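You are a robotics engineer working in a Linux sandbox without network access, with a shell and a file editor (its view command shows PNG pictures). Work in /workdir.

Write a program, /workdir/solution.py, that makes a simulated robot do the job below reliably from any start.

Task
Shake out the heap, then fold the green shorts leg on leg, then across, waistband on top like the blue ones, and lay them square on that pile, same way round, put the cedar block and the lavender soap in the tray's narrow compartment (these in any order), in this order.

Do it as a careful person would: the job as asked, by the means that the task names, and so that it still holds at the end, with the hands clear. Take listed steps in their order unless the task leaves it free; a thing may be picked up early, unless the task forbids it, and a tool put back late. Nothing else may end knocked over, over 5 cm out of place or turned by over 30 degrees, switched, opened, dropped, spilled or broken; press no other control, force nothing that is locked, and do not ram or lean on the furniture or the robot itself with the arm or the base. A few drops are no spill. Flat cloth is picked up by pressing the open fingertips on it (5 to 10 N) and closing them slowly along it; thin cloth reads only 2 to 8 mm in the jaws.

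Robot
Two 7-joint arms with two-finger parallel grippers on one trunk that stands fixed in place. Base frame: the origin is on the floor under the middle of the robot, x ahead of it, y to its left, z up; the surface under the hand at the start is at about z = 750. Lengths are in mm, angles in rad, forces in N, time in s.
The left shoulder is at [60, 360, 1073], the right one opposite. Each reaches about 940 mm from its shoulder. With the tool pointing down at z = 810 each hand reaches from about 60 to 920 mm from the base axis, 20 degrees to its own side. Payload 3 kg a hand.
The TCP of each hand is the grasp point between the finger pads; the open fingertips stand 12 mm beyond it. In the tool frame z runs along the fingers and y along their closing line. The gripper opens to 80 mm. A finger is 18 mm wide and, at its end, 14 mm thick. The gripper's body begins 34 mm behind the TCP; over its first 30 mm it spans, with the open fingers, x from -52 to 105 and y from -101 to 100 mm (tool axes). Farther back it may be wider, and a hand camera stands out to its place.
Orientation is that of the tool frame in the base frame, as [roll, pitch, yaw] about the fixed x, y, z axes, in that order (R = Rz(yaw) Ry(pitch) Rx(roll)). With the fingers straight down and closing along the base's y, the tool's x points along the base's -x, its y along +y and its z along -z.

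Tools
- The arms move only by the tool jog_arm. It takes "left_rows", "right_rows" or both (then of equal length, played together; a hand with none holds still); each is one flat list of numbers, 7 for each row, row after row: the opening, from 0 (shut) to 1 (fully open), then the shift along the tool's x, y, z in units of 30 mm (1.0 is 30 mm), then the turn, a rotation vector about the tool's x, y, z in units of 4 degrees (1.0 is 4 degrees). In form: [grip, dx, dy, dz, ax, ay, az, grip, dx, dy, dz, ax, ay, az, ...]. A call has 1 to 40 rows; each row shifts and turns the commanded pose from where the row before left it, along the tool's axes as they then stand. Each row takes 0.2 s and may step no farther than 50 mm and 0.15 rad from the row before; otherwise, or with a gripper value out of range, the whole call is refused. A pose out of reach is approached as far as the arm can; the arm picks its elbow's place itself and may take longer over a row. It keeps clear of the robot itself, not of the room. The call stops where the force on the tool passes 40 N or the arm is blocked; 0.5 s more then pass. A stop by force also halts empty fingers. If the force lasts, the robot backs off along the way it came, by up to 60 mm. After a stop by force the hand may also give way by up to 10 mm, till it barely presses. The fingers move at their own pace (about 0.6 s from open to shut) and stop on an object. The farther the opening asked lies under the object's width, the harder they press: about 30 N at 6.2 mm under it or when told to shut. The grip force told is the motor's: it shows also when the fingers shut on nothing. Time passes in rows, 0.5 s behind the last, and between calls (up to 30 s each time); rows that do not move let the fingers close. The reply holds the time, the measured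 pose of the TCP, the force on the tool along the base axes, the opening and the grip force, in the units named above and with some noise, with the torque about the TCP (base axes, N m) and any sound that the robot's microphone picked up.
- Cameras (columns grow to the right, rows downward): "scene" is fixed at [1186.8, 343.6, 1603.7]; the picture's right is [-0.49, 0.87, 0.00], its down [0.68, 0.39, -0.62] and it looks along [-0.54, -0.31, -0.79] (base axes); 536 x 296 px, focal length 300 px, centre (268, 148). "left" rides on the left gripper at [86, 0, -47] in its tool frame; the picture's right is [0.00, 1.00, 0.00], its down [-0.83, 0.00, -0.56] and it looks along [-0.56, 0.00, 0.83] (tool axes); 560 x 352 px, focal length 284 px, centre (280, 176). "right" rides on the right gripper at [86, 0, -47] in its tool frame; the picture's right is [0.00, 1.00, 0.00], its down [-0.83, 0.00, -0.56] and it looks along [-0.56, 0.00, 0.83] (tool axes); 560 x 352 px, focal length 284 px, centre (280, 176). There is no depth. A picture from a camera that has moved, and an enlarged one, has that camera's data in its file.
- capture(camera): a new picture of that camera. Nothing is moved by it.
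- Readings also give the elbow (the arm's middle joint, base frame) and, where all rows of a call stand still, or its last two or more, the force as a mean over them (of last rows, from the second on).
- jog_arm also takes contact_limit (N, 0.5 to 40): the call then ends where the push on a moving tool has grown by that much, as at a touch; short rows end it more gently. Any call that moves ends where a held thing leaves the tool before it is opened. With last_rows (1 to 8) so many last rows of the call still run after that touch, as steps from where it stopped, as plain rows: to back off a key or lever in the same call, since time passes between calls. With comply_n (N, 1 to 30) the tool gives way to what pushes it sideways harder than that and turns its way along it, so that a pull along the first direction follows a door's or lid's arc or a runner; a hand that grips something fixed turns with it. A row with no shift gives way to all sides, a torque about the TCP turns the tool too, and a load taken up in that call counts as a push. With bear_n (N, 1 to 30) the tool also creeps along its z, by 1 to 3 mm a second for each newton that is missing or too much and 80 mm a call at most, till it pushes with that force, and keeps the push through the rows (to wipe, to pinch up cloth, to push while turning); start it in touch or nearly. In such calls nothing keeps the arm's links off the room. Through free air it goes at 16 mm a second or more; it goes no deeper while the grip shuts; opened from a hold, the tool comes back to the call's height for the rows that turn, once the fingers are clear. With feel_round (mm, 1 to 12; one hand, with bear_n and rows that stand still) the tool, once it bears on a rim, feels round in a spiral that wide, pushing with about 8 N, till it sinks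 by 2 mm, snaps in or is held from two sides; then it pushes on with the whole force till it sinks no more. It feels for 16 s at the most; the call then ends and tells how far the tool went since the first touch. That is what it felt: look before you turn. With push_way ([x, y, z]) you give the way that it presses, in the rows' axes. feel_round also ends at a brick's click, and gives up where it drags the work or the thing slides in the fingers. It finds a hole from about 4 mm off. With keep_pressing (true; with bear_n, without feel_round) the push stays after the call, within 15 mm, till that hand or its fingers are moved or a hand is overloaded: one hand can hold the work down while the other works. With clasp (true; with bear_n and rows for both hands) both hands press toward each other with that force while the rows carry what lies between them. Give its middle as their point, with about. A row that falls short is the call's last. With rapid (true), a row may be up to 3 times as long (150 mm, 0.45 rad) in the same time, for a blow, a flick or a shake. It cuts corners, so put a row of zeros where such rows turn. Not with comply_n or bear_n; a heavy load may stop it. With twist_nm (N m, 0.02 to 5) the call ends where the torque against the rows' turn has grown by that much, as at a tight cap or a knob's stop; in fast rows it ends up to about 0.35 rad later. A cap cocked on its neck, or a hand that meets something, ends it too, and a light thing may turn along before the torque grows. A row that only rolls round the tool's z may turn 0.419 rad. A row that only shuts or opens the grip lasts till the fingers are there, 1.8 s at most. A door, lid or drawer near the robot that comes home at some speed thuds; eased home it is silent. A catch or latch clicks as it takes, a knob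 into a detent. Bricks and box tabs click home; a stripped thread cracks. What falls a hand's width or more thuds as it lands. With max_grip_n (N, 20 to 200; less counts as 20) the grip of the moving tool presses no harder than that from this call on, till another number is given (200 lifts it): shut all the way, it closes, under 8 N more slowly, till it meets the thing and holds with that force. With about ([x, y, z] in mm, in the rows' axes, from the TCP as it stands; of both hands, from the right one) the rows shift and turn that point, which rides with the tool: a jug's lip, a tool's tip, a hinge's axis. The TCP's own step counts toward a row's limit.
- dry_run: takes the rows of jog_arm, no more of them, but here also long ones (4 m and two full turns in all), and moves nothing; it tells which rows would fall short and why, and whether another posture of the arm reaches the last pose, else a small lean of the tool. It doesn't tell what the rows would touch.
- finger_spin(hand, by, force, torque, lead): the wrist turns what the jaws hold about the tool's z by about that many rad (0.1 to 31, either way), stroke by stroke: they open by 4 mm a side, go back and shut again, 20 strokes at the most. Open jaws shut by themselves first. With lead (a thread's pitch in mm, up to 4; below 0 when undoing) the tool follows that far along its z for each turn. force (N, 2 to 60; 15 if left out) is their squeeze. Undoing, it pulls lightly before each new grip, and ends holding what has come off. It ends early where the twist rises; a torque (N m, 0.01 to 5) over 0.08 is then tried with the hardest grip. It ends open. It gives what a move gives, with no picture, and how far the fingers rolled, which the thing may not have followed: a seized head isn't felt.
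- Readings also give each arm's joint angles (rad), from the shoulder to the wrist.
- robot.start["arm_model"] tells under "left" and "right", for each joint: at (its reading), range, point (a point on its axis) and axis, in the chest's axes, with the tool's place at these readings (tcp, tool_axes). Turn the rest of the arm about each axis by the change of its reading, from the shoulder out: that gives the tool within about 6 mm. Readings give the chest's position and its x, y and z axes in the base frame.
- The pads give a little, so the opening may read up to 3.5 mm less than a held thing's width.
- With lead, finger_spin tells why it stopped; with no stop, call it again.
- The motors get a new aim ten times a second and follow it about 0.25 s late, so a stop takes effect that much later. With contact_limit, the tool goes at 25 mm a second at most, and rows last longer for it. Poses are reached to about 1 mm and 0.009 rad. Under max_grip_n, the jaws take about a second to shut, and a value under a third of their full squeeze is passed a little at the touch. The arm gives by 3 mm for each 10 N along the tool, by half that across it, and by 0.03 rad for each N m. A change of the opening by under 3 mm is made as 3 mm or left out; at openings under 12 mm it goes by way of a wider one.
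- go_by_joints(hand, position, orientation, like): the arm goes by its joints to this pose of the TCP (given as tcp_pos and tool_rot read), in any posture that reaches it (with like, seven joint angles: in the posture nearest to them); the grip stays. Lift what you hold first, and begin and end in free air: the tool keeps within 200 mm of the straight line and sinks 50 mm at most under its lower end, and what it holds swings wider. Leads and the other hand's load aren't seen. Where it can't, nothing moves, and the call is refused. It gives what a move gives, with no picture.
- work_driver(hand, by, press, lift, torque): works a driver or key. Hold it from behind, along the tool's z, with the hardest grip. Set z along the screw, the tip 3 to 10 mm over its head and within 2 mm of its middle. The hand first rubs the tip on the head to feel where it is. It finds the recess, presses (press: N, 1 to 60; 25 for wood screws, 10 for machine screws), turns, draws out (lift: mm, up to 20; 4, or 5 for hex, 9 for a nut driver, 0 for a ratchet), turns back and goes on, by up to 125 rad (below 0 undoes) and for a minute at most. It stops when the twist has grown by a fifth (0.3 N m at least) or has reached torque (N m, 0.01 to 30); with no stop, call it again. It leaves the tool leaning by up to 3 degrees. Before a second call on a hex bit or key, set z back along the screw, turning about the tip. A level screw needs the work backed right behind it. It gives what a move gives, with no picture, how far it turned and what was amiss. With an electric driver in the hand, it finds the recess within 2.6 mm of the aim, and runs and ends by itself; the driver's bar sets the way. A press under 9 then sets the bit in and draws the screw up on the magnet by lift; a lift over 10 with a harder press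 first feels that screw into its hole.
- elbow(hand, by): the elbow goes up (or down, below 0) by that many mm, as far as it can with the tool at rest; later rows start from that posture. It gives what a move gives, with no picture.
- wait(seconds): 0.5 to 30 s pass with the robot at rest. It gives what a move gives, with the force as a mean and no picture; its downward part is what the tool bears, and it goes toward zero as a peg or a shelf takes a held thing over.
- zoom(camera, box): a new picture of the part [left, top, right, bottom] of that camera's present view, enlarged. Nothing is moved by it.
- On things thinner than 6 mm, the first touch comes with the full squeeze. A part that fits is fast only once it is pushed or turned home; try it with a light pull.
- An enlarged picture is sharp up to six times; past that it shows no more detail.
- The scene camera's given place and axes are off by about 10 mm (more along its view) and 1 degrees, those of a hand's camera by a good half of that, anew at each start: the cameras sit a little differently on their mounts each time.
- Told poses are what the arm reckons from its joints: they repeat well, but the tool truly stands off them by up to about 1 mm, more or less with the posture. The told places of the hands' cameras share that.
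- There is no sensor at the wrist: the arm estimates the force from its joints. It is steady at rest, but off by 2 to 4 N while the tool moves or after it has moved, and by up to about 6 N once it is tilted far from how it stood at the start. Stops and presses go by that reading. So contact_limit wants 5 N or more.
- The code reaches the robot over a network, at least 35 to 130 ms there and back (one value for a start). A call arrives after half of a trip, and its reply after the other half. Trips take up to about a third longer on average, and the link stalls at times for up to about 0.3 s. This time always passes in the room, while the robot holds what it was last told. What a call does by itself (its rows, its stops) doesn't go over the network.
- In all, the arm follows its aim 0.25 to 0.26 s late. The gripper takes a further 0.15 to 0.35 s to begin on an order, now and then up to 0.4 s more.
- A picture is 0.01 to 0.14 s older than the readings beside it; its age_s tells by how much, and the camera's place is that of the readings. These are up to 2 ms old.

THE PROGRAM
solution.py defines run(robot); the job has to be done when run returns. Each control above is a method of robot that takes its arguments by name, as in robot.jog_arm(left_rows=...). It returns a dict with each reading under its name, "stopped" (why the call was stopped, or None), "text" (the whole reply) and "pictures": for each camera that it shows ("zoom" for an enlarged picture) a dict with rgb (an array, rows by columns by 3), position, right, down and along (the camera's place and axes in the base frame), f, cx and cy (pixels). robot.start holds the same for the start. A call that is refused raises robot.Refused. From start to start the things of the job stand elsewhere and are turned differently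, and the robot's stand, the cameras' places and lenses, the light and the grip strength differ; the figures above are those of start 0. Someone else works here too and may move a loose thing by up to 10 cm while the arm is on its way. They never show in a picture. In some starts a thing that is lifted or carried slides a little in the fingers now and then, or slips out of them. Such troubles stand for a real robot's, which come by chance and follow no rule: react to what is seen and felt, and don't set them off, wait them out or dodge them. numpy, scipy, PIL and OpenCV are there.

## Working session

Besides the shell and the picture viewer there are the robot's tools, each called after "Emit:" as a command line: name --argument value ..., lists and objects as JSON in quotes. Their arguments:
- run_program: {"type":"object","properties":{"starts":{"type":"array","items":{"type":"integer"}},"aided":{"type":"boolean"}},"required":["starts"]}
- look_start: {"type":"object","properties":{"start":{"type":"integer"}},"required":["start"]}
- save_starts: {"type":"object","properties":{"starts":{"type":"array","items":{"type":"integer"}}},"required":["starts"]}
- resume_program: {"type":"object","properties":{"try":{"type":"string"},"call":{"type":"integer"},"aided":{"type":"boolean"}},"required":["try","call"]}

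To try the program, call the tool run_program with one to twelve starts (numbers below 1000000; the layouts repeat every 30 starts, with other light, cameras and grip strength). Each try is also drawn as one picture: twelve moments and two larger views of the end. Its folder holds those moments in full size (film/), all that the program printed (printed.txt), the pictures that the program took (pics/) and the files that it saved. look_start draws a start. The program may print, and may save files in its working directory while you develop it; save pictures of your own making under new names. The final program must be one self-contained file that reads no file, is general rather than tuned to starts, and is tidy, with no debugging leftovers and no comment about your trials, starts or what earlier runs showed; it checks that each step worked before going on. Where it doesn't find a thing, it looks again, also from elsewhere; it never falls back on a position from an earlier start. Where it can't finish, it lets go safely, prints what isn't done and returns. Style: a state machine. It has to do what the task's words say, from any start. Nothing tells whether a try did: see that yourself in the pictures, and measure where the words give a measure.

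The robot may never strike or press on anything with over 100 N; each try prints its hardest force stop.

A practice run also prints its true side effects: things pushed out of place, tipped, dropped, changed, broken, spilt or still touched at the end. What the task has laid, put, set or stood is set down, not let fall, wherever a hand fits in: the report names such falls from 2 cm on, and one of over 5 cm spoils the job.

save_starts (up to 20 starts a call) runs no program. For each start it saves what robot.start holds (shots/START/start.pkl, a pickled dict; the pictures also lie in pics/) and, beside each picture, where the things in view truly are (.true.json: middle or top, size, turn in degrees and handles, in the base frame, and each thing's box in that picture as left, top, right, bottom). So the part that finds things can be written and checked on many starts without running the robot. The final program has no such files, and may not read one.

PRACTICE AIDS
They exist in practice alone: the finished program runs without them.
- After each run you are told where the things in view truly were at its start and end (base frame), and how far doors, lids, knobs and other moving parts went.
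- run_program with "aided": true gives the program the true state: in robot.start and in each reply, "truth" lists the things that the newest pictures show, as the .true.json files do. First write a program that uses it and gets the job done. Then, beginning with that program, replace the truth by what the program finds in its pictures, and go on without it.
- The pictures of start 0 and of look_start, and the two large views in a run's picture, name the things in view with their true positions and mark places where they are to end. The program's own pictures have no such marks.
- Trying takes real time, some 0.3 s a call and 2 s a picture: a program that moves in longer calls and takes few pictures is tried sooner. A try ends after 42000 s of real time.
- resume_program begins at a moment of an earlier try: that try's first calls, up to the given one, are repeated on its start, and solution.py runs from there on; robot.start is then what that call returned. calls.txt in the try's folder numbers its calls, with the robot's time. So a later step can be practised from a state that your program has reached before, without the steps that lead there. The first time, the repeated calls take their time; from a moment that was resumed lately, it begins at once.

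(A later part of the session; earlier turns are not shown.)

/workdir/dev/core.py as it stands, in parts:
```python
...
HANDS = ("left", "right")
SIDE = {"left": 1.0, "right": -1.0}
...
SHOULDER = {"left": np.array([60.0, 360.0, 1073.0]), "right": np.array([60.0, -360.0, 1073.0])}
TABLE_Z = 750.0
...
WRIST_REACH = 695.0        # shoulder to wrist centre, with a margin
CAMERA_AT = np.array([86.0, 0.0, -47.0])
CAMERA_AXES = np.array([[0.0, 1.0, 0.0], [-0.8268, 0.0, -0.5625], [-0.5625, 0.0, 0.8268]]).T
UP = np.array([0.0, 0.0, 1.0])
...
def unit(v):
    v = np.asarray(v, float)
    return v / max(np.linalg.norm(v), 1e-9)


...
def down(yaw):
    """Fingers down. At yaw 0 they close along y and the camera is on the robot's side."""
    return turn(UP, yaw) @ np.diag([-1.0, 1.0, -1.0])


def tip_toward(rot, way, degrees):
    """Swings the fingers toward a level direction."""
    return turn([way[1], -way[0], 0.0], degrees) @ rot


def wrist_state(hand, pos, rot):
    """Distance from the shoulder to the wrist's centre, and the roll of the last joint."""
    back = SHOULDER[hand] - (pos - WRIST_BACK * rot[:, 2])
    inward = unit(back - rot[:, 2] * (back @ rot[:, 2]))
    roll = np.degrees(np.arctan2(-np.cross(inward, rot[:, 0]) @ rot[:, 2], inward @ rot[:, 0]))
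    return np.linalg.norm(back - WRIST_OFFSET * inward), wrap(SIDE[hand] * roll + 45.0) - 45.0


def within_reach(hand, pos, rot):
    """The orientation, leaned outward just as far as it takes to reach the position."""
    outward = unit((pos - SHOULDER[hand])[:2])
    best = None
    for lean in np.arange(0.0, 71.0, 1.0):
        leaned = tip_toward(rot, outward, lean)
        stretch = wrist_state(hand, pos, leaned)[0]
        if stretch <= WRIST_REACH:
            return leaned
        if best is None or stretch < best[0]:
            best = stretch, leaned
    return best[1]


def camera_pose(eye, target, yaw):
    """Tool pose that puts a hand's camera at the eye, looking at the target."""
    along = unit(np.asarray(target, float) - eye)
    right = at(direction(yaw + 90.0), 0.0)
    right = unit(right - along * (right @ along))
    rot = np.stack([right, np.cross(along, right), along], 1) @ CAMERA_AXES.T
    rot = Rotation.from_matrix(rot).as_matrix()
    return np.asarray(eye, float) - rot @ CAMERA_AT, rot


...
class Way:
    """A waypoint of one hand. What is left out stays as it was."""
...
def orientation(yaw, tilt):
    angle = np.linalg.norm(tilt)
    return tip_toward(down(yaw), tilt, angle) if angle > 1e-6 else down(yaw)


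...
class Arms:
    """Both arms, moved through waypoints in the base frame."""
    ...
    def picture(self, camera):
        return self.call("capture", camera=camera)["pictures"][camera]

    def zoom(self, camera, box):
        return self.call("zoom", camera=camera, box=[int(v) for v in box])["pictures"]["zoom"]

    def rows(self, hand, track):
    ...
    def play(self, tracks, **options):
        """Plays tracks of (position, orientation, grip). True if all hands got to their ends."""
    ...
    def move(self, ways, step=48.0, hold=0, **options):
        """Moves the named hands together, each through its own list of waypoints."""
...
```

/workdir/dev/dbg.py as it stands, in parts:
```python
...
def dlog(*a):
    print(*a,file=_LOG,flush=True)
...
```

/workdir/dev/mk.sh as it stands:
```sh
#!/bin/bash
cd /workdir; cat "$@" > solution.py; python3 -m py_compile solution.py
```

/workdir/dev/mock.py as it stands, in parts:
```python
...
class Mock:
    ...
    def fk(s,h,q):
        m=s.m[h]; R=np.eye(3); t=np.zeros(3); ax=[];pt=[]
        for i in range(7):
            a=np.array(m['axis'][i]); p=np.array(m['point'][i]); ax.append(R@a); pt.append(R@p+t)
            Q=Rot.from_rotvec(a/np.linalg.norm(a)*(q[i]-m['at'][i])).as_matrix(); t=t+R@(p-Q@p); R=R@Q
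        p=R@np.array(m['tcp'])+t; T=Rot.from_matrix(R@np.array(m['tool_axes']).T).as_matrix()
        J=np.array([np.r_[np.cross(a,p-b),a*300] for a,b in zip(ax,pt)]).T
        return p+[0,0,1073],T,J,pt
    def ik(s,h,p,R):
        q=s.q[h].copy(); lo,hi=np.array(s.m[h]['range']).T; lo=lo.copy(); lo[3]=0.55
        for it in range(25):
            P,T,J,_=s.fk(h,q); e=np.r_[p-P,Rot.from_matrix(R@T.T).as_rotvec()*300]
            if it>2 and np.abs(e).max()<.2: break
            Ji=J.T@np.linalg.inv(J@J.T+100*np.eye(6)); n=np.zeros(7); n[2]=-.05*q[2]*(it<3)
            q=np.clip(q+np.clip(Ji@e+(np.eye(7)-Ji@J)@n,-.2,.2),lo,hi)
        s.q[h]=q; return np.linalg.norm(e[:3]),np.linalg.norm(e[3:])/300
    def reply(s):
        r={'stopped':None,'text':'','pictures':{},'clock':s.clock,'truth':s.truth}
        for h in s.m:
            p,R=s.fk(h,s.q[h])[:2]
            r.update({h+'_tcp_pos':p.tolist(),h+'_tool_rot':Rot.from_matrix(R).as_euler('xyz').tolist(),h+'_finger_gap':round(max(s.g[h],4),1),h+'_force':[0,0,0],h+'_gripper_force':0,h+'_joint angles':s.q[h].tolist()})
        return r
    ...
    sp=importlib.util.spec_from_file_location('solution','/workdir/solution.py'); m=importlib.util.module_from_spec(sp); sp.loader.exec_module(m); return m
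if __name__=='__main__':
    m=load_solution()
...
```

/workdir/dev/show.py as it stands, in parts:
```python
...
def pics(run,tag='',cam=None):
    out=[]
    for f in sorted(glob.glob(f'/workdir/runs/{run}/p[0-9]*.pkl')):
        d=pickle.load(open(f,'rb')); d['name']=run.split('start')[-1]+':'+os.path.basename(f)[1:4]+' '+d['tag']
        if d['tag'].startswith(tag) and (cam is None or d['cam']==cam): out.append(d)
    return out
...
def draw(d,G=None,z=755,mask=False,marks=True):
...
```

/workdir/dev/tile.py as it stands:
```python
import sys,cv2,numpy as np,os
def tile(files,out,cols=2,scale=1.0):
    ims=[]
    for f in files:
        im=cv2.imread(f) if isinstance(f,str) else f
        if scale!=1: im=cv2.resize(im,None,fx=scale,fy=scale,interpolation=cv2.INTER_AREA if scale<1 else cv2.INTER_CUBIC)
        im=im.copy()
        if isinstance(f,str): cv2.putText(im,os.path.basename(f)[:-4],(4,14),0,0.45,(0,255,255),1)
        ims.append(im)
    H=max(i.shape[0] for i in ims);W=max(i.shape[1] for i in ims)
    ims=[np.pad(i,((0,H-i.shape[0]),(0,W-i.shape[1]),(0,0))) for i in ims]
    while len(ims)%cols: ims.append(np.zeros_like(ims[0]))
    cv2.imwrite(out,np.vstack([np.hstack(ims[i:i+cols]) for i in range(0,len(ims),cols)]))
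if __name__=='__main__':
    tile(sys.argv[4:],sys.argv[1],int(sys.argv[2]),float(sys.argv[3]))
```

View /workdir/dev/v.png

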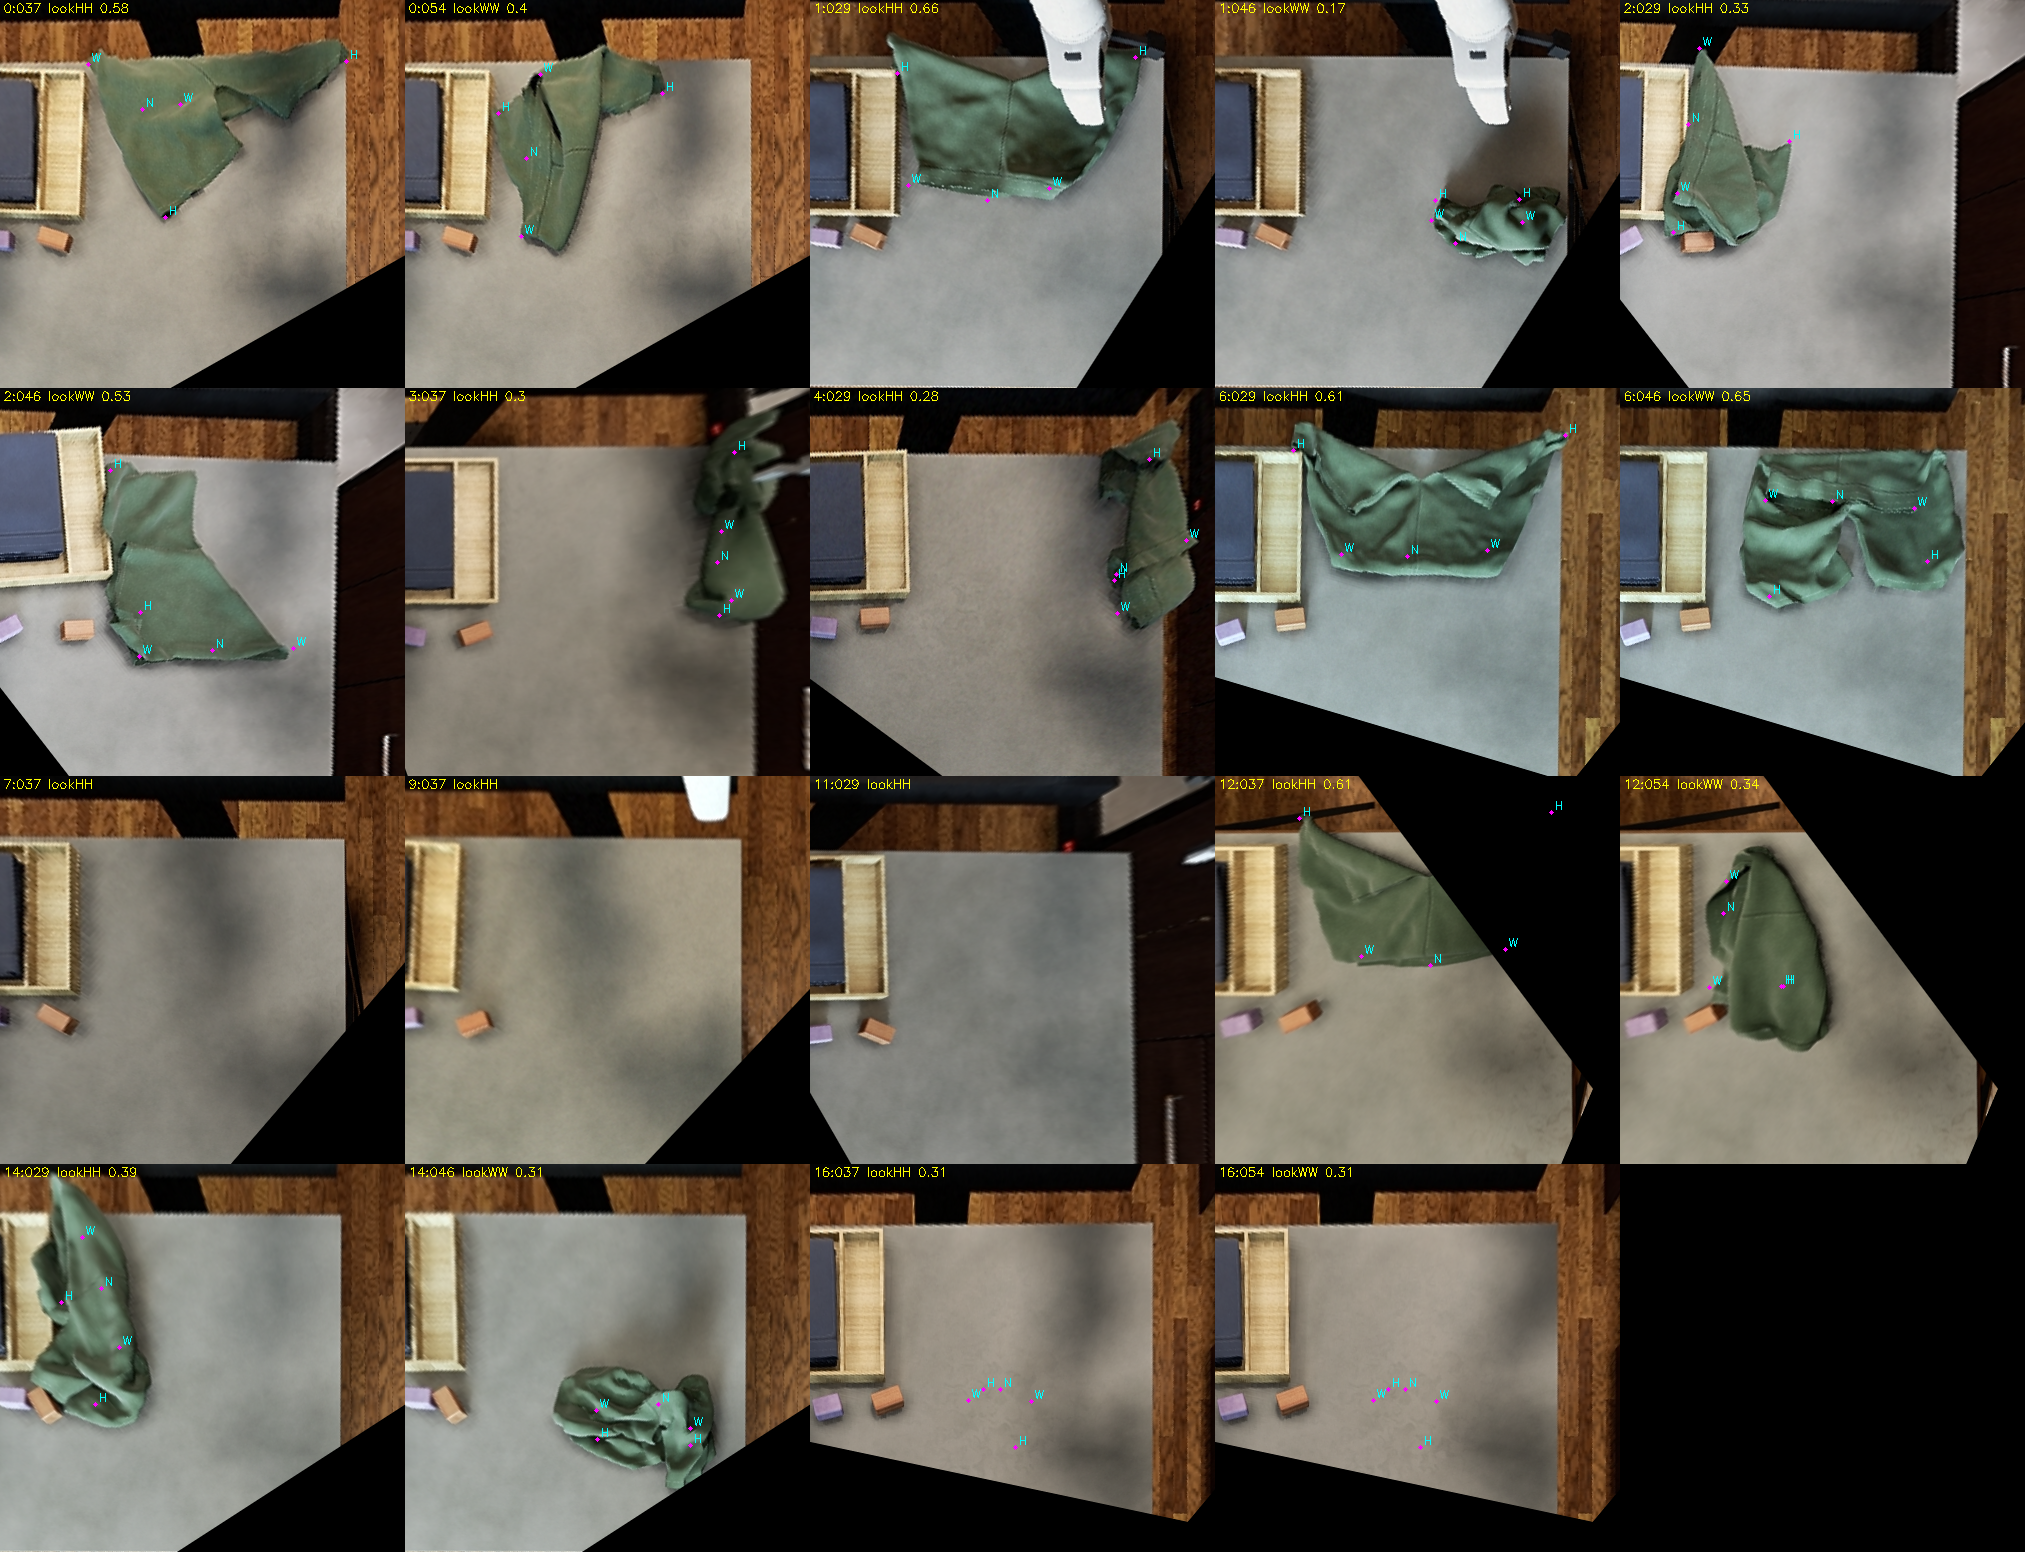

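```bash
cd /workdir; for s in 6 2 1; do echo == $s; grep -E "HH|WW" runs/006_start$s/log.txt | grep -v -E "capture|zoom" | cut -c1-230; done; sed -n 28,45p runs/006_start6/calls.txt | cut -c1-200
```

```text
== 6
[21 64.3s 1694r] HH L(759 471 1287) g3.8 f(-0 -2 -2) R(762 -128 1288) g5.2 f(1 3 -0) | 787 -140 1238 / 755 496 1292 / 774 307 864 / 801 -32 900 / 805 142 877 0.16 1295.0 
[22 67.8s 1793r] HH L(759 471 1288) g3.8 f(1 -2 -2) R(761 -127 1288) g3.9 f(2 1 -1) | 785 -140 1237 / 756 497 1293 / 631 318 885 / 643 -34 919 / 633 135 899 0.33 1295.0 
[24 71.9s 1916r] HH L(349 471 819) g3.8 f(2 -2 -0) R(350 -130 820) g3.8 f(2 2 1) | 379 -145 781 / 346 498 823 / 588 323 753 / 595 -28 751 / 601 132 751 0.58 827.0 
[25 73.3s 1946r] HH L(349 471 819) g64.3 f(1 -1 0) R(350 -130 820) g64.3 f(1 1 1) | 370 -141 774 / 344 491 782 / 588 323 753 / 595 -28 751 / 601 132 751 0.61 794.0 
[26 75.7s 1957r] lookHH L(619 451 1198) g80.0 f(1 -2 1) R(601 -128 1198) g80.0 f(2 1 0) | 370 -141 774 / 344 491 782 / 588 323 753 / 595 -28 751 / 601 132 751 0.61 794.0 
[30 78.0s 1961r] lookHH L(621 109 1192) g80.0 f(1 -5 1) R(501 -328 1100) g80.0 f(2 0 -0) | 370 -141 774 / 344 491 782 / 588 323 753 / 595 -28 751 / 601 132 751 0.61 794.0 
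[34 80.6s 1965r] WW L(601 378 1048) g80.0 f(1 -0 -0) R(501 -328 1100) g80.0 f(2 -0 -1) | 370 -141 774 / 344 491 782 / 588 323 753 / 595 -28 751 / 601 132 751 0.61 794.0 
[35 83.0s 1967r] WW L(582 295 864) g55.9 f(1 -3 0) R(589 0 864) g55.9 f(-1 -0 1) | 370 -141 774 / 344 491 782 / 588 323 753 / 595 -28 751 / 601 132 751 0.61 794.0 
[36 84.9s 1995r] WW L(582 296 769) g55.9 f(1 -3 3) R(588 -0 769) g55.9 f(2 -0 0) | 370 -141 774 / 345 491 782 / 588 324 751 / 593 -28 751 / 601 132 751 0.61 794.0 
[37 98.0s 2338r] WW L(582 295 769) g5.8 f(-1 -1 7) R(589 1 767) g8.7 f(2 -1 7) | 374 -139 770 / 346 487 781 / 580 322 751 / 579 -31 751 / 597 131 751 0.57 794.0 
[38 100.6s 2400r] WW L(716 342 1298) g3.1 f(0 -13 -2) R(713 16 1296) g8.2 f(1 12 0) | 691 42 909 / 657 440 955 / 769 350 1171 / 736 17 1191 / 764 160 1190 0.17 1300.0 
[39 104.1s 2474r] WW L(716 342 1298) g3.1 f(0 -13 -1) R(713 16 1296) g8.2 f(1 13 -1) | 583 43 938 / 621 424 961 / 751 352 1165 / 722 19 1189 / 756 160 1186 0.26 1299.0 
[41 109.5s 2605r] WW L(379 347 784) g3.1 f(2 -5 0) R(379 12 783) g1.6 f(2 4 1) | 698 27 754 / 612 410 751 / 497 367 770 / 468 15 764 / 487 172 775 0.64 797.0 
[42 111.2s 2639r] WW L(380 348 783) g64.5 f(-0 -2 1) R(378 12 782) g63.8 f(-0 -1 -0) | 698 28 754 / 612 410 751 / 500 368 768 / 477 16 762 / 489 175 771 0.65 790.0 
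[43 113.1s 2663r] lookWW L(621 449 1198) g80.0 f(-0 -2 1) R(600 -131 1196) g79.6 f(0 -1 0) | 698 28 754 / 612 410 751 / 500 368 769 / 477 17 764 / 488 174 772 0.65 789.0 
[47 115.0s 2667r] lookWW L(621 104 1189) g80.0 f(1 -2 0) R(499 -330 1095) g79.6 f(-0 -0 0) | 698 28 754 / 612 410 751 / 500 368 769 / 477 17 764 / 488 174 772 0.65 789.0 
== 2
[21 52.8s 1474r] HH L(541 252 923) g0.0 f(0 -2 1) R(527 -150 1143) g5.9 f(-1 -1 -0) | 499 233 751 / 457 -76 751 / 529 -164 1150 / 520 -180 778 / 520 -179 953 0.29 1150.0 stopped in row 4 (left hand): the held thing left the tool; 
[22 55.1s 1540r] HH L(540 252 924) g0.0 f(-0 1 3) R(526 -150 1144) g5.9 f(0 0 -0) | 528 201 751 / 421 -128 752 / 528 -165 1151 / 512 -231 785 / 500 -204 958 0.3 1151.0 
[24 60.8s 1705r] HH L(349 470 820) g0.0 f(-0 -1 2) R(348 -130 820) g5.9 f(1 -1 -1) | 544 70 761 / 758 -204 759 / 350 -144 827 / 689 -212 796 / 516 -183 779 0.32 827.0 
[25 62.3s 1758r] HH L(349 470 820) g64.0 f(-0 -1 2) R(349 -130 820) g63.6 f(0 -1 -1) | 544 70 761 / 758 -204 759 / 331 -148 769 / 688 -212 796 / 516 -179 778 0.33 808.0 
[26 64.8s 1760r] lookHH L(618 451 1200) g79.9 f(-0 0 1) R(599 -129 1200) g79.5 f(-1 -1 0) | 544 70 761 / 758 -204 759 / 331 -148 769 / 688 -212 796 / 516 -179 778 0.33 808.0 
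[30 67.2s 1765r] lookHH L(618 106 1193) g79.9 f(-1 -0 1) R(499 -329 1100) g79.5 f(-0 1 0) | 544 70 761 / 758 -204 759 / 331 -148 769 / 688 -212 796 / 516 -179 778 0.33 808.0 
[34 69.0s 1769r] WW L(599 382 1049) g79.9 f(-2 -1 1) R(500 -327 1101) g79.5 f(0 -0 1) | 544 70 761 / 758 -204 759 / 331 -148 769 / 688 -212 796 / 516 -179 778 0.33 808.0 
[35 71.8s 1772r] WW L(361 -144 865) g55.9 f(-1 -1 0) R(662 -199 866) g55.9 f(-1 -0 0) | 544 70 761 / 758 -204 759 / 331 -148 769 / 688 -212 796 / 516 -179 778 0.33 808.0 
[36 73.7s 1837r] WW L(360 -145 771) g55.9 f(1 1 2) R(663 -196 775) g56.6 f(-2 4 7) | 544 71 761 / 755 -201 766 / 329 -146 765 / 690 -178 802 / 518 -178 779 0.32 804.0 
[37 81.5s 2207r] WW L(360 -145 769) g7.0 f(-0 2 7) R(663 -196 772) g14.8 f(-1 3 6) | 543 69 762 / 756 -212 766 / 332 -150 770 / 690 -193 799 / 514 -190 776 0.32 802.0 
[38 84.8s 2340r] WW L(486 344 1299) g3.0 f(-3 -15 -1) R(487 17 1300) g4.8 f(-0 14 -0) | 459 -54 833 / 450 -3 1238 / 476 370 1298 / 491 -7 1314 / 485 176 1297 0.13 1320.0 
[39 87.1s 2409r] WW L(487 344 1297) g3.0 f(-1 -15 1) R(489 17 1299) g4.8 f(0 15 -2) | 590 -87 847 / 437 10 1248 / 478 371 1298 / 493 -7 1312 / 486 176 1295 0.22 1318.0 
[41 91.6s 2557r] WW L(801 344 784) g3.0 f(-1 -10 3) R(799 15 786) g4.8 f(-2 10 1) | 392 -64 753 / 740 -10 770 / 797 372 784 / 798 -10 798 / 802 175 786 0.49 804.0 
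[42 95.2s 2665r] WW L(801 343 784) g64.4 f(0 0 2) R(798 18 789) g64.0 f(-1 1 1) | 394 -65 753 / 737 -7 771 / 826 368 759 / 820 8 795 / 829 179 755 0.53 797.0 
[43 97.0s 2701r] lookWW L(622 450 1194) g79.9 f(-0 -1 2) R(603 -132 1195) g79.9 f(1 1 -0) | 394 -65 753 / 746 -8 774 / 826 368 759 / 845 -3 763 / 829 179 755 0.53 792.0 
[47 98.8s 2704r] lookWW L(620 103 1188) g79.9 f(-1 0 0) R(498 -333 1097) g79.9 f(0 0 1) | 394 -65 753 / 746 -8 774 / 826 368 759 / 845 -3 763 / 829 179 755 0.53 792.0 
== 1
[21 46.8s 1311r] HH L(760 470 1287) g4.6 f(-1 -2 -1) R(762 -126 1287) g6.5 f(0 0 -0) | 761 479 1289 / 784 -112 1236 / 838 -91 985 / 808 261 887 / 797 82 925 0.18 1300.0 
[22 50.0s 1401r] HH L(761 470 1286) g4.6 f(-1 -1 0) R(762 -126 1286) g6.5 f(1 2 -2) | 762 479 1288 / 784 -116 1235 / 852 -94 985 / 837 261 888 / 825 81 925 0.23 1298.0 
[24 53.9s 1518r] HH L(350 471 818) g4.6 f(-0 -0 1) R(350 -130 819) g6.5 f(-0 0 1) | 350 480 819 / 364 -125 763 / 647 -91 761 / 649 243 751 / 679 93 751 0.63 832.0 
[25 56.2s 1582r] HH L(351 470 818) g64.2 f(0 0 1) R(350 -130 819) g64.2 f(-0 1 0) | 316 445 719 / 374 -124 752 / 647 -91 761 / 649 243 751 / 679 93 751 0.66 799.0 
[26 58.2s 1590r] lookHH L(621 449 1197) g80.2 f(1 0 0) R(602 -128 1198) g80.2 f(1 -1 1) | 316 445 719 / 374 -124 752 / 647 -91 761 / 649 243 751 / 679 93 751 0.66 799.0 
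[30 60.5s 1595r] lookHH L(623 108 1190) g80.2 f(-2 0 1) R(502 -329 1099) g80.2 f(1 0 -0) | 316 445 719 / 374 -124 752 / 647 -91 761 / 649 243 751 / 679 93 751 0.66 799.0 
[34 63.2s 1599r] WW L(601 380 1048) g80.2 f(1 1 1) R(502 -328 1099) g80.2 f(3 -0 -1) | 316 445 719 / 374 -124 752 / 647 -91 761 / 649 243 751 / 679 93 751 0.66 799.0 
[35 65.5s 1601r] WW L(648 213 864) g55.9 f(-1 1 0) R(644 -60 863) g55.9 f(-2 -1 -0) | 316 445 719 / 374 -124 752 / 647 -91 761 / 649 243 751 / 679 93 751 0.66 799.0 
[36 66.8s 1618r] WW L(647 214 769) g55.9 f(1 1 1) R(644 -61 768) g55.9 f(-2 0 1) | 316 445 719 / 374 -124 752 / 647 -90 761 / 649 243 751 / 679 93 751 0.66 799.0 
[37 75.2s 1942r] WW L(647 213 766) g8.4 f(-1 -1 7) R(644 -60 765) g3.8 f(-1 -0 7) | 313 438 727 / 379 -123 752 / 658 -79 764 / 646 243 751 / 677 88 752 0.64 799.0 
[38 77.8s 2028r] WW L(715 344 1295) g5.3 f(1 -5 -2) R(714 18 1296) g3.0 f(-2 5 -2) | 653 455 881 / 690 48 822 / 724 22 1272 / 724 377 1255 / 747 218 1277 0.13 1313.0 
[39 81.1s 2118r] WW L(715 346 1295) g5.3 f(1 -6 -3) R(715 16 1297) g2.7 f(-2 4 -0) | 755 469 880 / 923 64 870 / 726 25 1272 / 726 385 1255 / 745 220 1278 0.28 1314.0 
[41 84.0s 2202r] WW L(746 348 1136) g5.3 f(-0 2 -1) R(747 13 1135) g0.4 f(1 -0 -0) | 680 399 757 / 684 202 763 / 768 293 853 / 751 384 1093 / 771 300 1037 0.14 1152.0 stopped in row 12 (right hand): the held thing left the tool; t
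[42 86.3s 2273r] WW L(746 348 1135) g63.8 f(0 1 0) R(747 13 1135) g64.6 f(0 0 1) | 677 398 753 / 682 202 763 / 731 193 769 / 749 418 811 / 792 259 798 0.17 850.0 
[43 88.6s 2283r] lookWW L(620 450 1199) g79.8 f(1 1 0) R(600 -130 1199) g80.2 f(-0 0 -0) | 677 398 753 / 682 202 763 / 731 193 769 / 749 418 811 / 792 259 798 0.17 850.0 
[47 90.2s 2287r] lookWW L(621 107 1192) g79.8 f(-1 2 1) R(500 -330 1099) g80.2 f(-2 -1 2) | 677 398 753 / 682 202 763 / 731 193 769 / 749 418 811 / 792 259 798 0.17 850.0 
28 75.8 s capture
29 75.8 s capture
30 78.0 s jog_arm
31 78.1 s capture
32 78.1 s zoom
33 78.2 s zoom
34 80.6 s jog_arm
35 83.0 s jog_arm
36 84.9 s jog_arm
37 98.0 s jog_arm
38 100.6 s jog_arm
39 104.1 s jog_arm
40 104.1 s capture
41 109.5 s jog_arm
42 111.2 s jog_arm
43 113.1 s jog_arm
44 113.2 s capture
45 113.2 s capture
```

```bash
cd /workdir; cat > dev/chain.py <<'E'
import numpy as np,cv2
def simulate(rows,L,damp=0.5,mu=0.4,lag=0.12,slow=1.0,bend=0.02,N=16,dt=0.004,frames=False,edge=345):
    """rows: (B,T,2) hand x,z per 0.2 s (z above table). returns final (B,N+1,2)"""
    B,T,_=rows.shape; L=np.broadcast_to(L,(B,)).astype(float); seg=L/N
    damp,mu,lag,slow=[np.broadcast_to(v,(B,)).astype(float) for v in (damp,mu,lag,slow)]
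    P=rows[:,:1].repeat(N+1,1).astype(float); P[:,:,1]-=seg[:,None]*np.arange(N+1); V=np.zeros_like(P)
    h=rows[:,0].astype(float).copy(); h1=h.copy(); F=[]; w=np.ones(N+1); w[0]=0
    first=np.full((B,3),np.nan)
    for k in range(int((T*0.2*slow.max()+0.6)/dt)):
        u=np.clip(k*dt/slow/0.2,0,T-1-1e-6); i=u.astype(int); f=(u-i)[:,None]; a=rows[np.arange(B),i]*(1-f)+rows[np.arange(B),i+1]*f
        h1+=(a-h1)*dt/(lag[:,None]*0.7); h+=(h1-h)*dt/(lag[:,None]*0.7)
        V[:,:,1]-=9810*dt; V*=(1-damp*dt)[:,None,None]; Q=P+V*dt; Q[:,0]=h
        lift=np.zeros((B,N+1))
        for it in range(14):
            for o in (0,1):
                d=Q[:,o+1::2]-Q[:,o:-1:2]; n=np.linalg.norm(d,axis=2,keepdims=True); c=d*(1-seg[:,None,None]/n)
                w0=w[o:-1:2][None,:,None]; w1=w[o+1::2][None,:,None]
                Q[:,o:-1:2]+=c*w0/(w0+w1); Q[:,o+1::2]-=c*w1/(w0+w1)
            pen=np.maximum(-Q[:,:,1],0)*(Q[:,:,0]>edge)*(Q[:,:,1]>-15); Q[:,:,1]+=pen; lift+=pen
        d=Q-Q[:,:1]; n=np.linalg.norm(d,axis=2,keepdims=True)+1e-9; Q-=d*np.maximum(1-(seg[:,None]*np.arange(N+1))[...,None]/n,0)
        c=(Q[:,:-2]+Q[:,2:]-2*Q[:,1:-1])*bend; Q[:,1:-1]+=c/3; Q[:,2:]-=c/6; Q[:,1:-2]-=c[:,1:]/6
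        dx=Q[:,:,0]-P[:,:,0]; Q[:,:,0]-=np.clip(dx,-mu[:,None]*lift,mu[:,None]*lift)
        V=(Q-P)/dt; P=Q
        new=np.isnan(first[:,0])&(lift.sum(1)>0)
        if new.any():
            e=P[new,-1]-P[new,-3]; first[new]=np.c_[np.degrees(np.arctan2(e[:,0],-e[:,1])),P[new,-1,0],V[new,-1,0]]
        if frames and k%25==0: F.append(P.copy())
    return (P,first,np.array(F)) if frames else (P,first)
def show(F,out):
    ims=[]
    for b in range(F.shape[1]):
        im=np.full((330,520,3),255,np.uint8); cv2.line(im,(72,310),(465,310),(0,0,0),1)
        for i,P in enumerate(F[:,b]):
            c=cv2.applyColorMap(np.uint8([[255*i/len(F)]]),cv2.COLORMAP_JET)[0,0].tolist()
            cv2.polylines(im,[np.c_[(P[:,0]-200)/2,310-P[:,1]/2].astype(np.int32)],False,c,1,cv2.LINE_AA)
        ims.append(im)
    import sys; sys.path.insert(0,'/workdir/dev'); from tile import tile; tile(ims,out,3)
if __name__=='__main__':
    def fling(x0,x1,z0,zf,nf,pause,dzp,back,step):
        r=[(x0,z0)]+[(x0+(x1-x0)*(i+1)/nf,z0+(zf-z0)*(i+1)/nf) for i in range(nf)]
        for i in range(pause): r.append((x1,r[-1][1]-dzp))
        a=np.array(r[-1]); b=np.array([back,30]); n=int(np.ceil(np.linalg.norm(b-a)/step))
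        r+=[tuple(a+(b-a)*(i+1)/n) for i in range(n)]
        return r+[r[-1]]*(14-len(r))
    C=[(350,720,520,520,3,0,0,385,120),(350,720,520,520,3,1,100,385,120),(350,720,520,520,3,2,100,385,120),(350,720,500,500,3,1,130,385,80),(400,720,500,500,4,1,110,385,100),(350,750,480,500,3,1,140,385,140)]
    P,first,F=simulate(np.array([fling(*c) for c in C]),475,frames=True)
    print(first.round(),P[:,-1,0]-P[:,0,0]); show(F,'/workdir/dev/v.png')
E
time python3 dev/chain.py
```

```text
[[  73.  901. -319.]
 [   8.  829.  802.]
 [   8.  822.  941.]
 [  11.  711. 1009.]
 [   5.  781.  514.]
 [  12.  725. 1300.]] [384.67979872 365.13891428 345.87411609 290.21667062 349.85148489
 288.37060591]
real	0m1.387s
user	0m1.384s
sys	0m0.048s
```

View /workdir/dev/v.png

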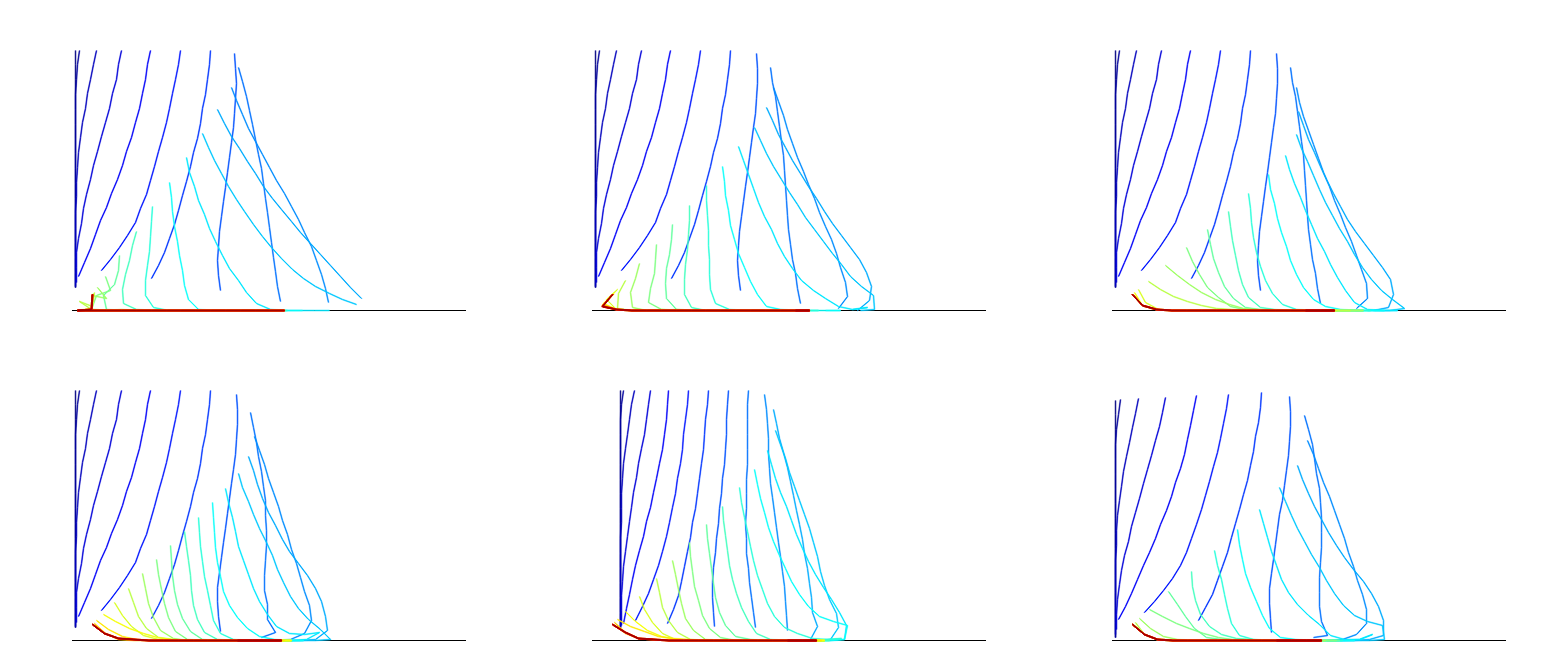

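```bash
cd /workdir; cat > dev/chopt.py <<'E'
import sys; sys.path.insert(0,'/workdir/dev')
from chain import *
rng=np.random.default_rng(0)
def rows(p,L):
    x0,x1,z0,z1,x2,z2,x3,z3=p[:8]
    r=[(x0,L+z0)]+[(x0+(x1-x0)*(i+1)/3,L+z0+(z1-z0)*(i+1)/3) for i in range(3)]+[(x1+x2,L+z1+z2),(x1+x2+x3,L+z1+z2+z3)]
    a=np.array(r[-1]); b=np.array([385,30]); r+=[tuple(a+(b-a)*(i+1)/7) for i in range(7)]
    return np.array(r)
conds=[(l,d,m,s) for l in(-35,15) for d,m,s in((0.3,0.35,1.0),(1.2,0.6,1.0),(0.3,0.6,1.25),(1.2,0.35,1.25))]
c=np.array(conds)
def evaluate(ps,L):
    R=np.array([rows(p,L) for p in ps]); n=len(c)
    P,first=simulate(R.repeat(n,0),np.tile(L+c[:,0],len(ps)),np.tile(c[:,1],len(ps)),np.tile(c[:,2],len(ps)),0.12,np.tile(c[:,3],len(ps)),N=12,dt=0.005)
    short=np.tile(L+c[:,0],len(ps))-(P[:,-1,0]-P[:,0,0])
    cost=(np.maximum(short-12,0)/2+np.maximum(45-np.nan_to_num(first[:,0]),0)+np.maximum(385+L+30-first[:,1],0)/4).reshape(-1,n).mean(1)
    st=np.linalg.norm(np.diff(R,axis=1),axis=2); cost+=np.maximum(st-MAXS,0).sum(1)+np.maximum(R[:,:,0].max(1)-XM,0)+np.maximum(R[:,:,1].max(1)-590,0)+np.maximum(330-R[:,0,0],0)
    return cost,first.reshape(-1,n,3),short.reshape(-1,n)
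for L,MAXS,XM in((470,130,740),(470,100,700)):
    m=np.array([350,720,50,50,-50,-50,-40,-90.]); s=np.array([30,30,30,30,40,40,40,40.])
    for it in range(10):
        ps=m+s*rng.standard_normal((60,8)); cost=evaluate(ps,L)[0]; e=ps[np.argsort(cost)[:10]]; m=e.mean(0); s=0.5*s+0.6*e.std(0)
    cost,f,sh=evaluate([m],L); print(L,m.round(),cost,'\n',f[0].round().T,sh.round()); print(rows(m,L).round().tolist())
E
time python3 dev/chopt.py
```

```text
470 [ 367.  735.   64.   48.  -28.  -35.   11. -119.] [16.01134274] 
 [[  51.   47.   43.   40.   60.   24.   46.   29.]
 [ 911.  901.  830.  836.  978.  897.  909.  883.]
 [-889. -485. -476.    0.    0.  557.    0.   98.]] [[79.  4. 54. 17.  7.  4. 13.  8.]]
[[367.0, 534.0], [490.0, 529.0], [612.0, 524.0], [735.0, 518.0], [706.0, 483.0], [718.0, 364.0], [670.0, 316.0], [623.0, 269.0], [575.0, 221.0], [528.0, 173.0], [480.0, 125.0], [433.0, 78.0], [385.0, 30.0]]
470 [417. 707.  69.  65. -18. -46.  15. -95.] [63.32709453] 
 [[  39.   37.   27.   28.   43.   15.   31.   20.]
 [ 851.  839.  769.  777.  910.  830.  849.  822.]
 [-205.    0. -536.    0.   12.  290.    0.   74.]] [[79. 12. 87. 62. 67. 84. 68. 68.]]
[[417.0, 539.0], [513.0, 538.0], [610.0, 536.0], [707.0, 535.0], [689.0, 489.0], [704.0, 394.0], [658.0, 342.0], [613.0, 290.0], [567.0, 238.0], [522.0, 186.0], [476.0, 134.0], [431.0, 82.0], [385.0, 30.0]]
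real	1m42.461s
user	1m42.272s
sys	0m0.171s
```

```bash
cd /workdir; cat > dev/e4.py <<'E'

Z=np.zeros(2)
def pair(A,x,z,half,yc=180,lean=0.,yaw=90):
    return {h:Way([x,yc+half*SIDE[h],TABLE_Z+z],-yaw*SIDE[h],np.array([lean,0.])) for h in HANDS}
def path(A,pts,half,yc=180,**k):
    tr={h:[] for h in HANDS}
    for x,z,lean in pts:
        for h in HANDS:
            p=np.array([x,yc+half*SIDE[h],TABLE_Z+z]); tr[h].append((p,within_reach(h,p,orientation(-90*SIDE[h],np.array([lean,0.]))),0.))
    for h in HANDS: A.wish[h]=(-90*SIDE[h],np.array([pts[-1][2],0.]))
    return A.play(tr,**k)
def fling(A,half,L,v=0):
    pts=[(490,L+59,5),(612,L+54,12),(735,L+48,20),(706,L+13,25),(718,L-106,25)] if v==0 else [(490,L+59,5),(612,L+54,12),(735,L+48,20),(690,L-10,25),(660,L-110,25)]
    a=np.array(pts[-1]); b=np.array([385,30,25]); pts+=[tuple(a+(b-a)*(i+1)/7) for i in range(7)]
    path(A,pts,half,rapid=True)
def look(A,tag):
    A.tag=tag
    A.move({'left':[Way(A.aim['left'][0]+UP*90),Way([480,190,1300],0,np.array([-12.,0]),1.)],'right':[Way(A.aim['right'][0]+UP*90),Way([480,-300,1100],90,Z,1.)]},step=100)
    A.picture('left');A.picture('scene')
    for b in ([70,0,350,176],[210,0,490,176],[70,130,350,306],[210,130,490,306]): A.zoom('left',b)
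def mock_setup(r):
    from scipy.spatial.transform import Rotation
    for h,p in(('left',[715,344,1295]),('right',[714,18,1296])):
        p=np.array(p,float); R=within_reach(h,p,down(-90*SIDE[h])); p0,R0=r.cmd[h]
        for t in np.linspace(0,1,20): r.ik(h,p0+(p-p0)*t,within_reach(h,p0+(p-p0)*t,down(-90*SIDE[h]*t)))
        r.cmd[h]=(p,R); r.g[h]=0
    r.start.update(r.reply())
def run(robot):
    A=Arms(robot); half=155; L=450; dlog(_time.ctime())
    A.tag='hang'; A.move(pair(A,367,L+64,half),step=40,hold=5); A.picture('scene')
    A.tag='fling0'; fling(A,half,L); A.picture('scene')
    A.tag='edge'; A.move({h:[a,b] for (h,a),b in zip(pair(A,400,L+40,half).items(),pair(A,285,L+30,half).values())},step=60,hold=3)
    A.move({h:[a,b,c] for (h,a),b,c in zip(pair(A,285,150,half).items(),pair(A,420,60,half).values(),pair(A,820,60,half).values())},step=48); A.picture('scene')
    A.tag='hang'; A.move({h:[a,b] for (h,a),b in zip(pair(A,600,L+64,half).items(),pair(A,367,L+64,half).values())},step=50,hold=5); A.picture('scene')
    A.tag='fling1'; fling(A,half,L,1); A.picture('scene')
    A.move({k:Way(grip=.6) for k in HANDS})
    look(A,'look'); dlog(_time.ctime())
E
dev/mk.sh dev/core.py dev/vis.py dev/dbg.py dev/e4.py; python3 dev/mock.py 1; sed -n 36,40p runs/006_start1/calls.txt
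```

```text
36 66.8 s jog_arm
37 75.2 s jog_arm
38 77.8 s jog_arm
39 81.1 s jog_arm
40 81.2 s capture
Traceback (most recent call last):
  File "/workdir/dev/mock.py", line 82, in <module>
    m.run(r); print('clock',r.clock,'calls',r.n)
    ~~~~~^^^
  File "/workdir/solution.py", line 361, in run
    A.tag='hang'; A.move(pair(A,367,L+64,half),step=40,hold=5); A.picture('scene')
                                                                ~~~~~~~~~^^^^^^^^^
  File "/workdir/solution.py", line 169, in picture
    return self.call("capture", camera=camera)["pictures"][camera]
           ~~~~~~~~~^^^^^^^^^^^^^^^^^^^^^^^^^^
  File "/workdir/solution.py", line 314, in _logged
    r=_call(self,name,**k)
  File "/workdir/solution.py", line 163, in call
    reply = getattr(self.robot, name)(**arguments)
  File "/workdir/dev/mock.py", line 69, in capture
    s.n+=1; r=s.reply(); r['pictures']={camera:s.draw(s.cam(camera))}; return r
                                                      ~~~~~^^^^^^^^
  File "/workdir/dev/mock.py", line 58, in cam
    if c=='scene': return dict(s.start['pictures']['scene'])
                               ~~~~~~~~~~~~~~~~~~~^^^^^^^^^
KeyError: 'scene'
```

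```bash
cd /workdir; sed -i "s/r.start.update(r.reply())/r.start.update({k:v for k,v in r.reply().items() if k!='pictures'})/" dev/e4.py; dev/mk.sh dev/core.py dev/vis.py dev/dbg.py dev/e4.py; python3 dev/mock.py 1
```

```text
call 3 SHORT {'left': (11, 12, array([41.05,  0.2 ]), array([385., 335., 780.]), array([ 0.28,  0.45, -0.16,  3.04, -0.01, -0.58, -1.41]))}
call 5 SHORT {'left': (2, 14, array([37.07,  0.06]), array([370., 339., 916.]), array([-0.02, -0.52,  0.15,  3.04,  0.09,  0.4 , -1.53]))}
call 6 SHORT {'left': (8, 22, array([10.68,  0.02]), array([352., 335., 855.]), array([-0.12, -0.25,  0.27,  3.04,  0.2 ,  0.33, -1.62]))}
call 10 SHORT {'left': (11, 12, array([47.68,  0.22]), array([385., 335., 780.]), array([-0.17,  0.46,  0.31,  3.04,  0.24, -0.58, -1.7 ]))}
call 13 SHORT {'left': (1, 7, array([20.21,  0.03]), array([370., 305., 918.]), array([ 0.35, -0.51, -0.26,  3.04, -0.29,  0.43, -0.95]))}
clock 25.400000000000002 calls 19
```

```bash
cd /workdir; cat > dev/t3.py <<'E'
import sys; sys.path.insert(0,'/workdir/dev')
from mock import *
r=Mock(1); print(r.m['left']['range'])
for q4 in (0.47,0.55,0.7,0.9,2.5,2.7,2.8,2.9,3.0,3.04):
    q=r.q['left'].copy(); q[3]=q4; p,R,J,pt=r.fk('left',q); print(q4,np.linalg.norm(pt[5]-pt[1]).round(), )
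print(np.round(r.m['left']['point']),np.round(r.m['left']['axis'],2))
E
python3 dev/t3.py
```

```text
[[-2.86234, 2.86234], [-1.72788, 1.72788], [-2.86234, 2.86234], [0.10472, 3.03687], [-2.86234, 2.86234], [-0.57596, 3.12414], [-3.64774, 2.07694]]
0.47 719.0
0.55 719.0
0.7 715.0
0.9 703.0
2.5 383.0
2.7 321.0
2.8 289.0
2.9 257.0
3.0 225.0
3.04 211.0
[[ 60. 360.   0.]
 [ 60. 360.   0.]
 [ 19. 365. 313.]
 [ 99. 346. 324.]
 [451. 264. 170.]
 [451. 264. 170.]
 [537. 245.  63.]] [[ 0.    0.   -1.  ]
 [ 0.12  0.99  0.  ]
 [ 0.13 -0.02 -0.99]
 [ 0.23  0.97  0.01]
 [-0.8   0.18  0.58]
 [ 0.22  0.98  0.  ]
 [-0.    0.    1.  ]]
```

```bash
cd /workdir; python3 - <<'E'
s=open('dev/core.py').read()
old=s[s.index("def within_reach"):s.index("def camera_pose")]
new='''def within_reach(hand, pos, rot):
    """The orientation, leaned outward or inward just as far as it takes to reach the position."""
    outward = unit((pos - SHOULDER[hand])[:2])
    if wrist_state(hand, pos, rot)[0] < WRIST_NEAR:
        outward = -outward
    best = None
    for lean in np.arange(0.0, 71.0, 1.0):
        leaned = tip_toward(rot, outward, lean)
        stretch = wrist_state(hand, pos, leaned)[0]
        excess = max(stretch - WRIST_REACH, WRIST_NEAR - stretch)
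        if excess <= 0.0:
            return leaned
        if best is None or excess < best[0]:
            best = excess, leaned
    return best[1]


'''
s=s.replace(old,new).replace("CAMERA_AT = ","WRIST_NEAR = 275.0         # the same with the elbow folded\nCAMERA_AT = ",1)
open('dev/core.py','w').write(s)
E
sed -i 's/pair(A,285,/pair(A,300,/g' dev/e4.py; dev/mk.sh dev/core.py dev/vis.py dev/dbg.py dev/e4.py; python3 dev/mock.py 1
```

```text
clock 25.8 calls 19
```

Emit:
resume_program --try "006_start1" --call 38 --aided true

```text
start 1: the program ran to its end; ended at 108 s after 19 calls; force stops 0; side effects: none; picture: runs/007_start1/film.png
truly, at the start (base frame, mm): green shorts middle [576.0, 117.0, 781.0], its own corners (two of the hem, then the upper outer ends) [[530.0, 158.0, 751.0], [550.0, 50.0, 751.0], [561.0, 39.0, 783.0], [470.0, 115.0, 752.0]], the middle of its top edge [610.0, 37.0, 807.0], 22% lying open; cedar block middle [778.0, -206.0, 761.0], turned -113.0 degrees; tray's narrow compartment top [556.0, -186.0, 756.0], turned -90.0 degrees; lavender soap middle [781.0, -307.0, 762.0], turned -97.0 degrees; folded blue shorts middle [555.0, -400.0, 780.0], turned -90.0 degrees; pine linen tray middle [555.0, -355.0, 762.0], turned -90.0 degrees; folded blue shorts middle [539.0, -412.0, 764.0], turned -91.0 degrees
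truly, at the end (base frame, mm): green shorts middle [559.0, 240.0, 756.0], its own corners (two of the hem, then the upper outer ends) [[746.0, 436.0, 761.0], [848.0, 41.0, 763.0], [387.0, 25.0, 767.0], [392.0, 369.0, 786.0]], the middle of its top edge [352.0, 205.0, 777.0], 76% lying open; cedar block middle [778.0, -206.0, 761.0], turned -113.0 degrees; tray's narrow compartment top [556.0, -186.0, 756.0], turned -90.0 degrees; lavender soap middle [781.0, -307.0, 762.0], turned -97.0 degrees; folded blue shorts middle [555.0, -400.0, 780.0], turned -90.0 degrees; folded blue shorts middle [539.0, -412.0, 764.0], turned -91.0 degrees; pine linen tray middle [555.0, -355.0, 762.0], turned -90.0 degrees
```

```bash
cd /workdir; ls runs; cat runs/007*/log.txt | cut -c1-260
```

```text
002_start1
004_start0
005_start0
005_start1
005_start2
005_start3
006_start0
006_start1
006_start11
006_start12
006_start14
006_start16
006_start2
006_start3
006_start4
006_start6
006_start7
006_start9
007_start1
Fri Jan  1 11:40:45 2027
[1 81.2s 971r] hang L(368 337 1264) g5.3 f(0 -0 -0) R(370 22 1263) g2.7 f(0 -0 -1) | 316 412 843 / 364 41 779 / 371 24 1235 / 380 366 1223 / 395 217 1227 0.12 1282.0 
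[2] capture scene hang
[3 84.8s 1014r] fling0 L(386 338 781) g5.3 f(0 -1 1) R(387 22 780) g2.7 f(-2 -0 2) | 756 398 763 / 838 44 764 / 402 25 756 / 414 380 759 / 418 214 773 0.69 803.0 
[4] capture scene fling0
[5 88.0s 1056r] edge L(301 337 1230) g5.3 f(0 0 -1) R(302 22 1229) g2.7 f(1 1 -1) | 278 388 805 / 287 50 749 / 304 24 1200 / 314 369 1189 / 330 218 1192 0.12 1249.0 
[6 93.7s 1123r] edge L(821 340 811) g5.3 f(-1 0 -0) R(823 21 810) g2.7 f(-2 1 0) | 425 442 766 / 373 16 765 / 832 28 785 / 822 377 769 / 851 221 775 0.79 830.0 
[7] capture scene edge
[8 98.5s 1177r] hang L(367 337 1264) g5.3 f(-0 -0 -1) R(369 22 1264) g2.7 f(0 1 -0) | 317 402 838 / 336 35 778 / 370 25 1234 / 379 368 1222 / 396 218 1225 0.11 1284.0 
[9] capture scene hang
[10 102.5s 1223r] fling1 L(386 338 781) g5.3 f(0 -1 2) R(388 22 781) g2.7 f(-1 0 -0) | 746 436 761 / 848 41 763 / 404 27 756 / 412 383 755 / 420 215 774 0.71 800.0 
[11] capture scene fling1
[12 104.2s 1239r] fling1 L(386 338 781) g48.3 f(-1 -0 1) R(388 22 781) g48.3 f(-1 -0 -0) | 746 436 761 / 848 41 763 / 387 25 767 / 412 384 758 / 379 208 787 0.74 791.0 
[13 107.2s 1256r] look L(481 194 1301) g80.2 f(-0 -0 0) R(482 -304 1101) g80.2 f(-0 -1 0) | 746 436 761 / 848 41 763 / 387 25 767 / 392 369 786 / 352 205 777 0.76 803.0 
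[14] capture left look
[15] capture scene look
[16] zoom left look
[17] zoom left look
[18] zoom left look
[19] zoom left look
Fri Jan  1 11:46:12 2027
```

```bash
cd /workdir; cat > dev/v2.py <<'E'
import sys
exec(open('/workdir/dev/show.py').read())
run=sys.argv[1]; tag=sys.argv[2] if len(sys.argv)>2 else ''
ims=[draw(d) for d in pics(run,tag)]
ims=[cv2.resize(i,(640,int(640*i.shape[0]/i.shape[1])),interpolation=cv2.INTER_CUBIC) for i in ims]
tile(ims,'/workdir/dev/v.png',3)
E
python3 dev/v2.py 007_start1
```

```text
(no output)
```

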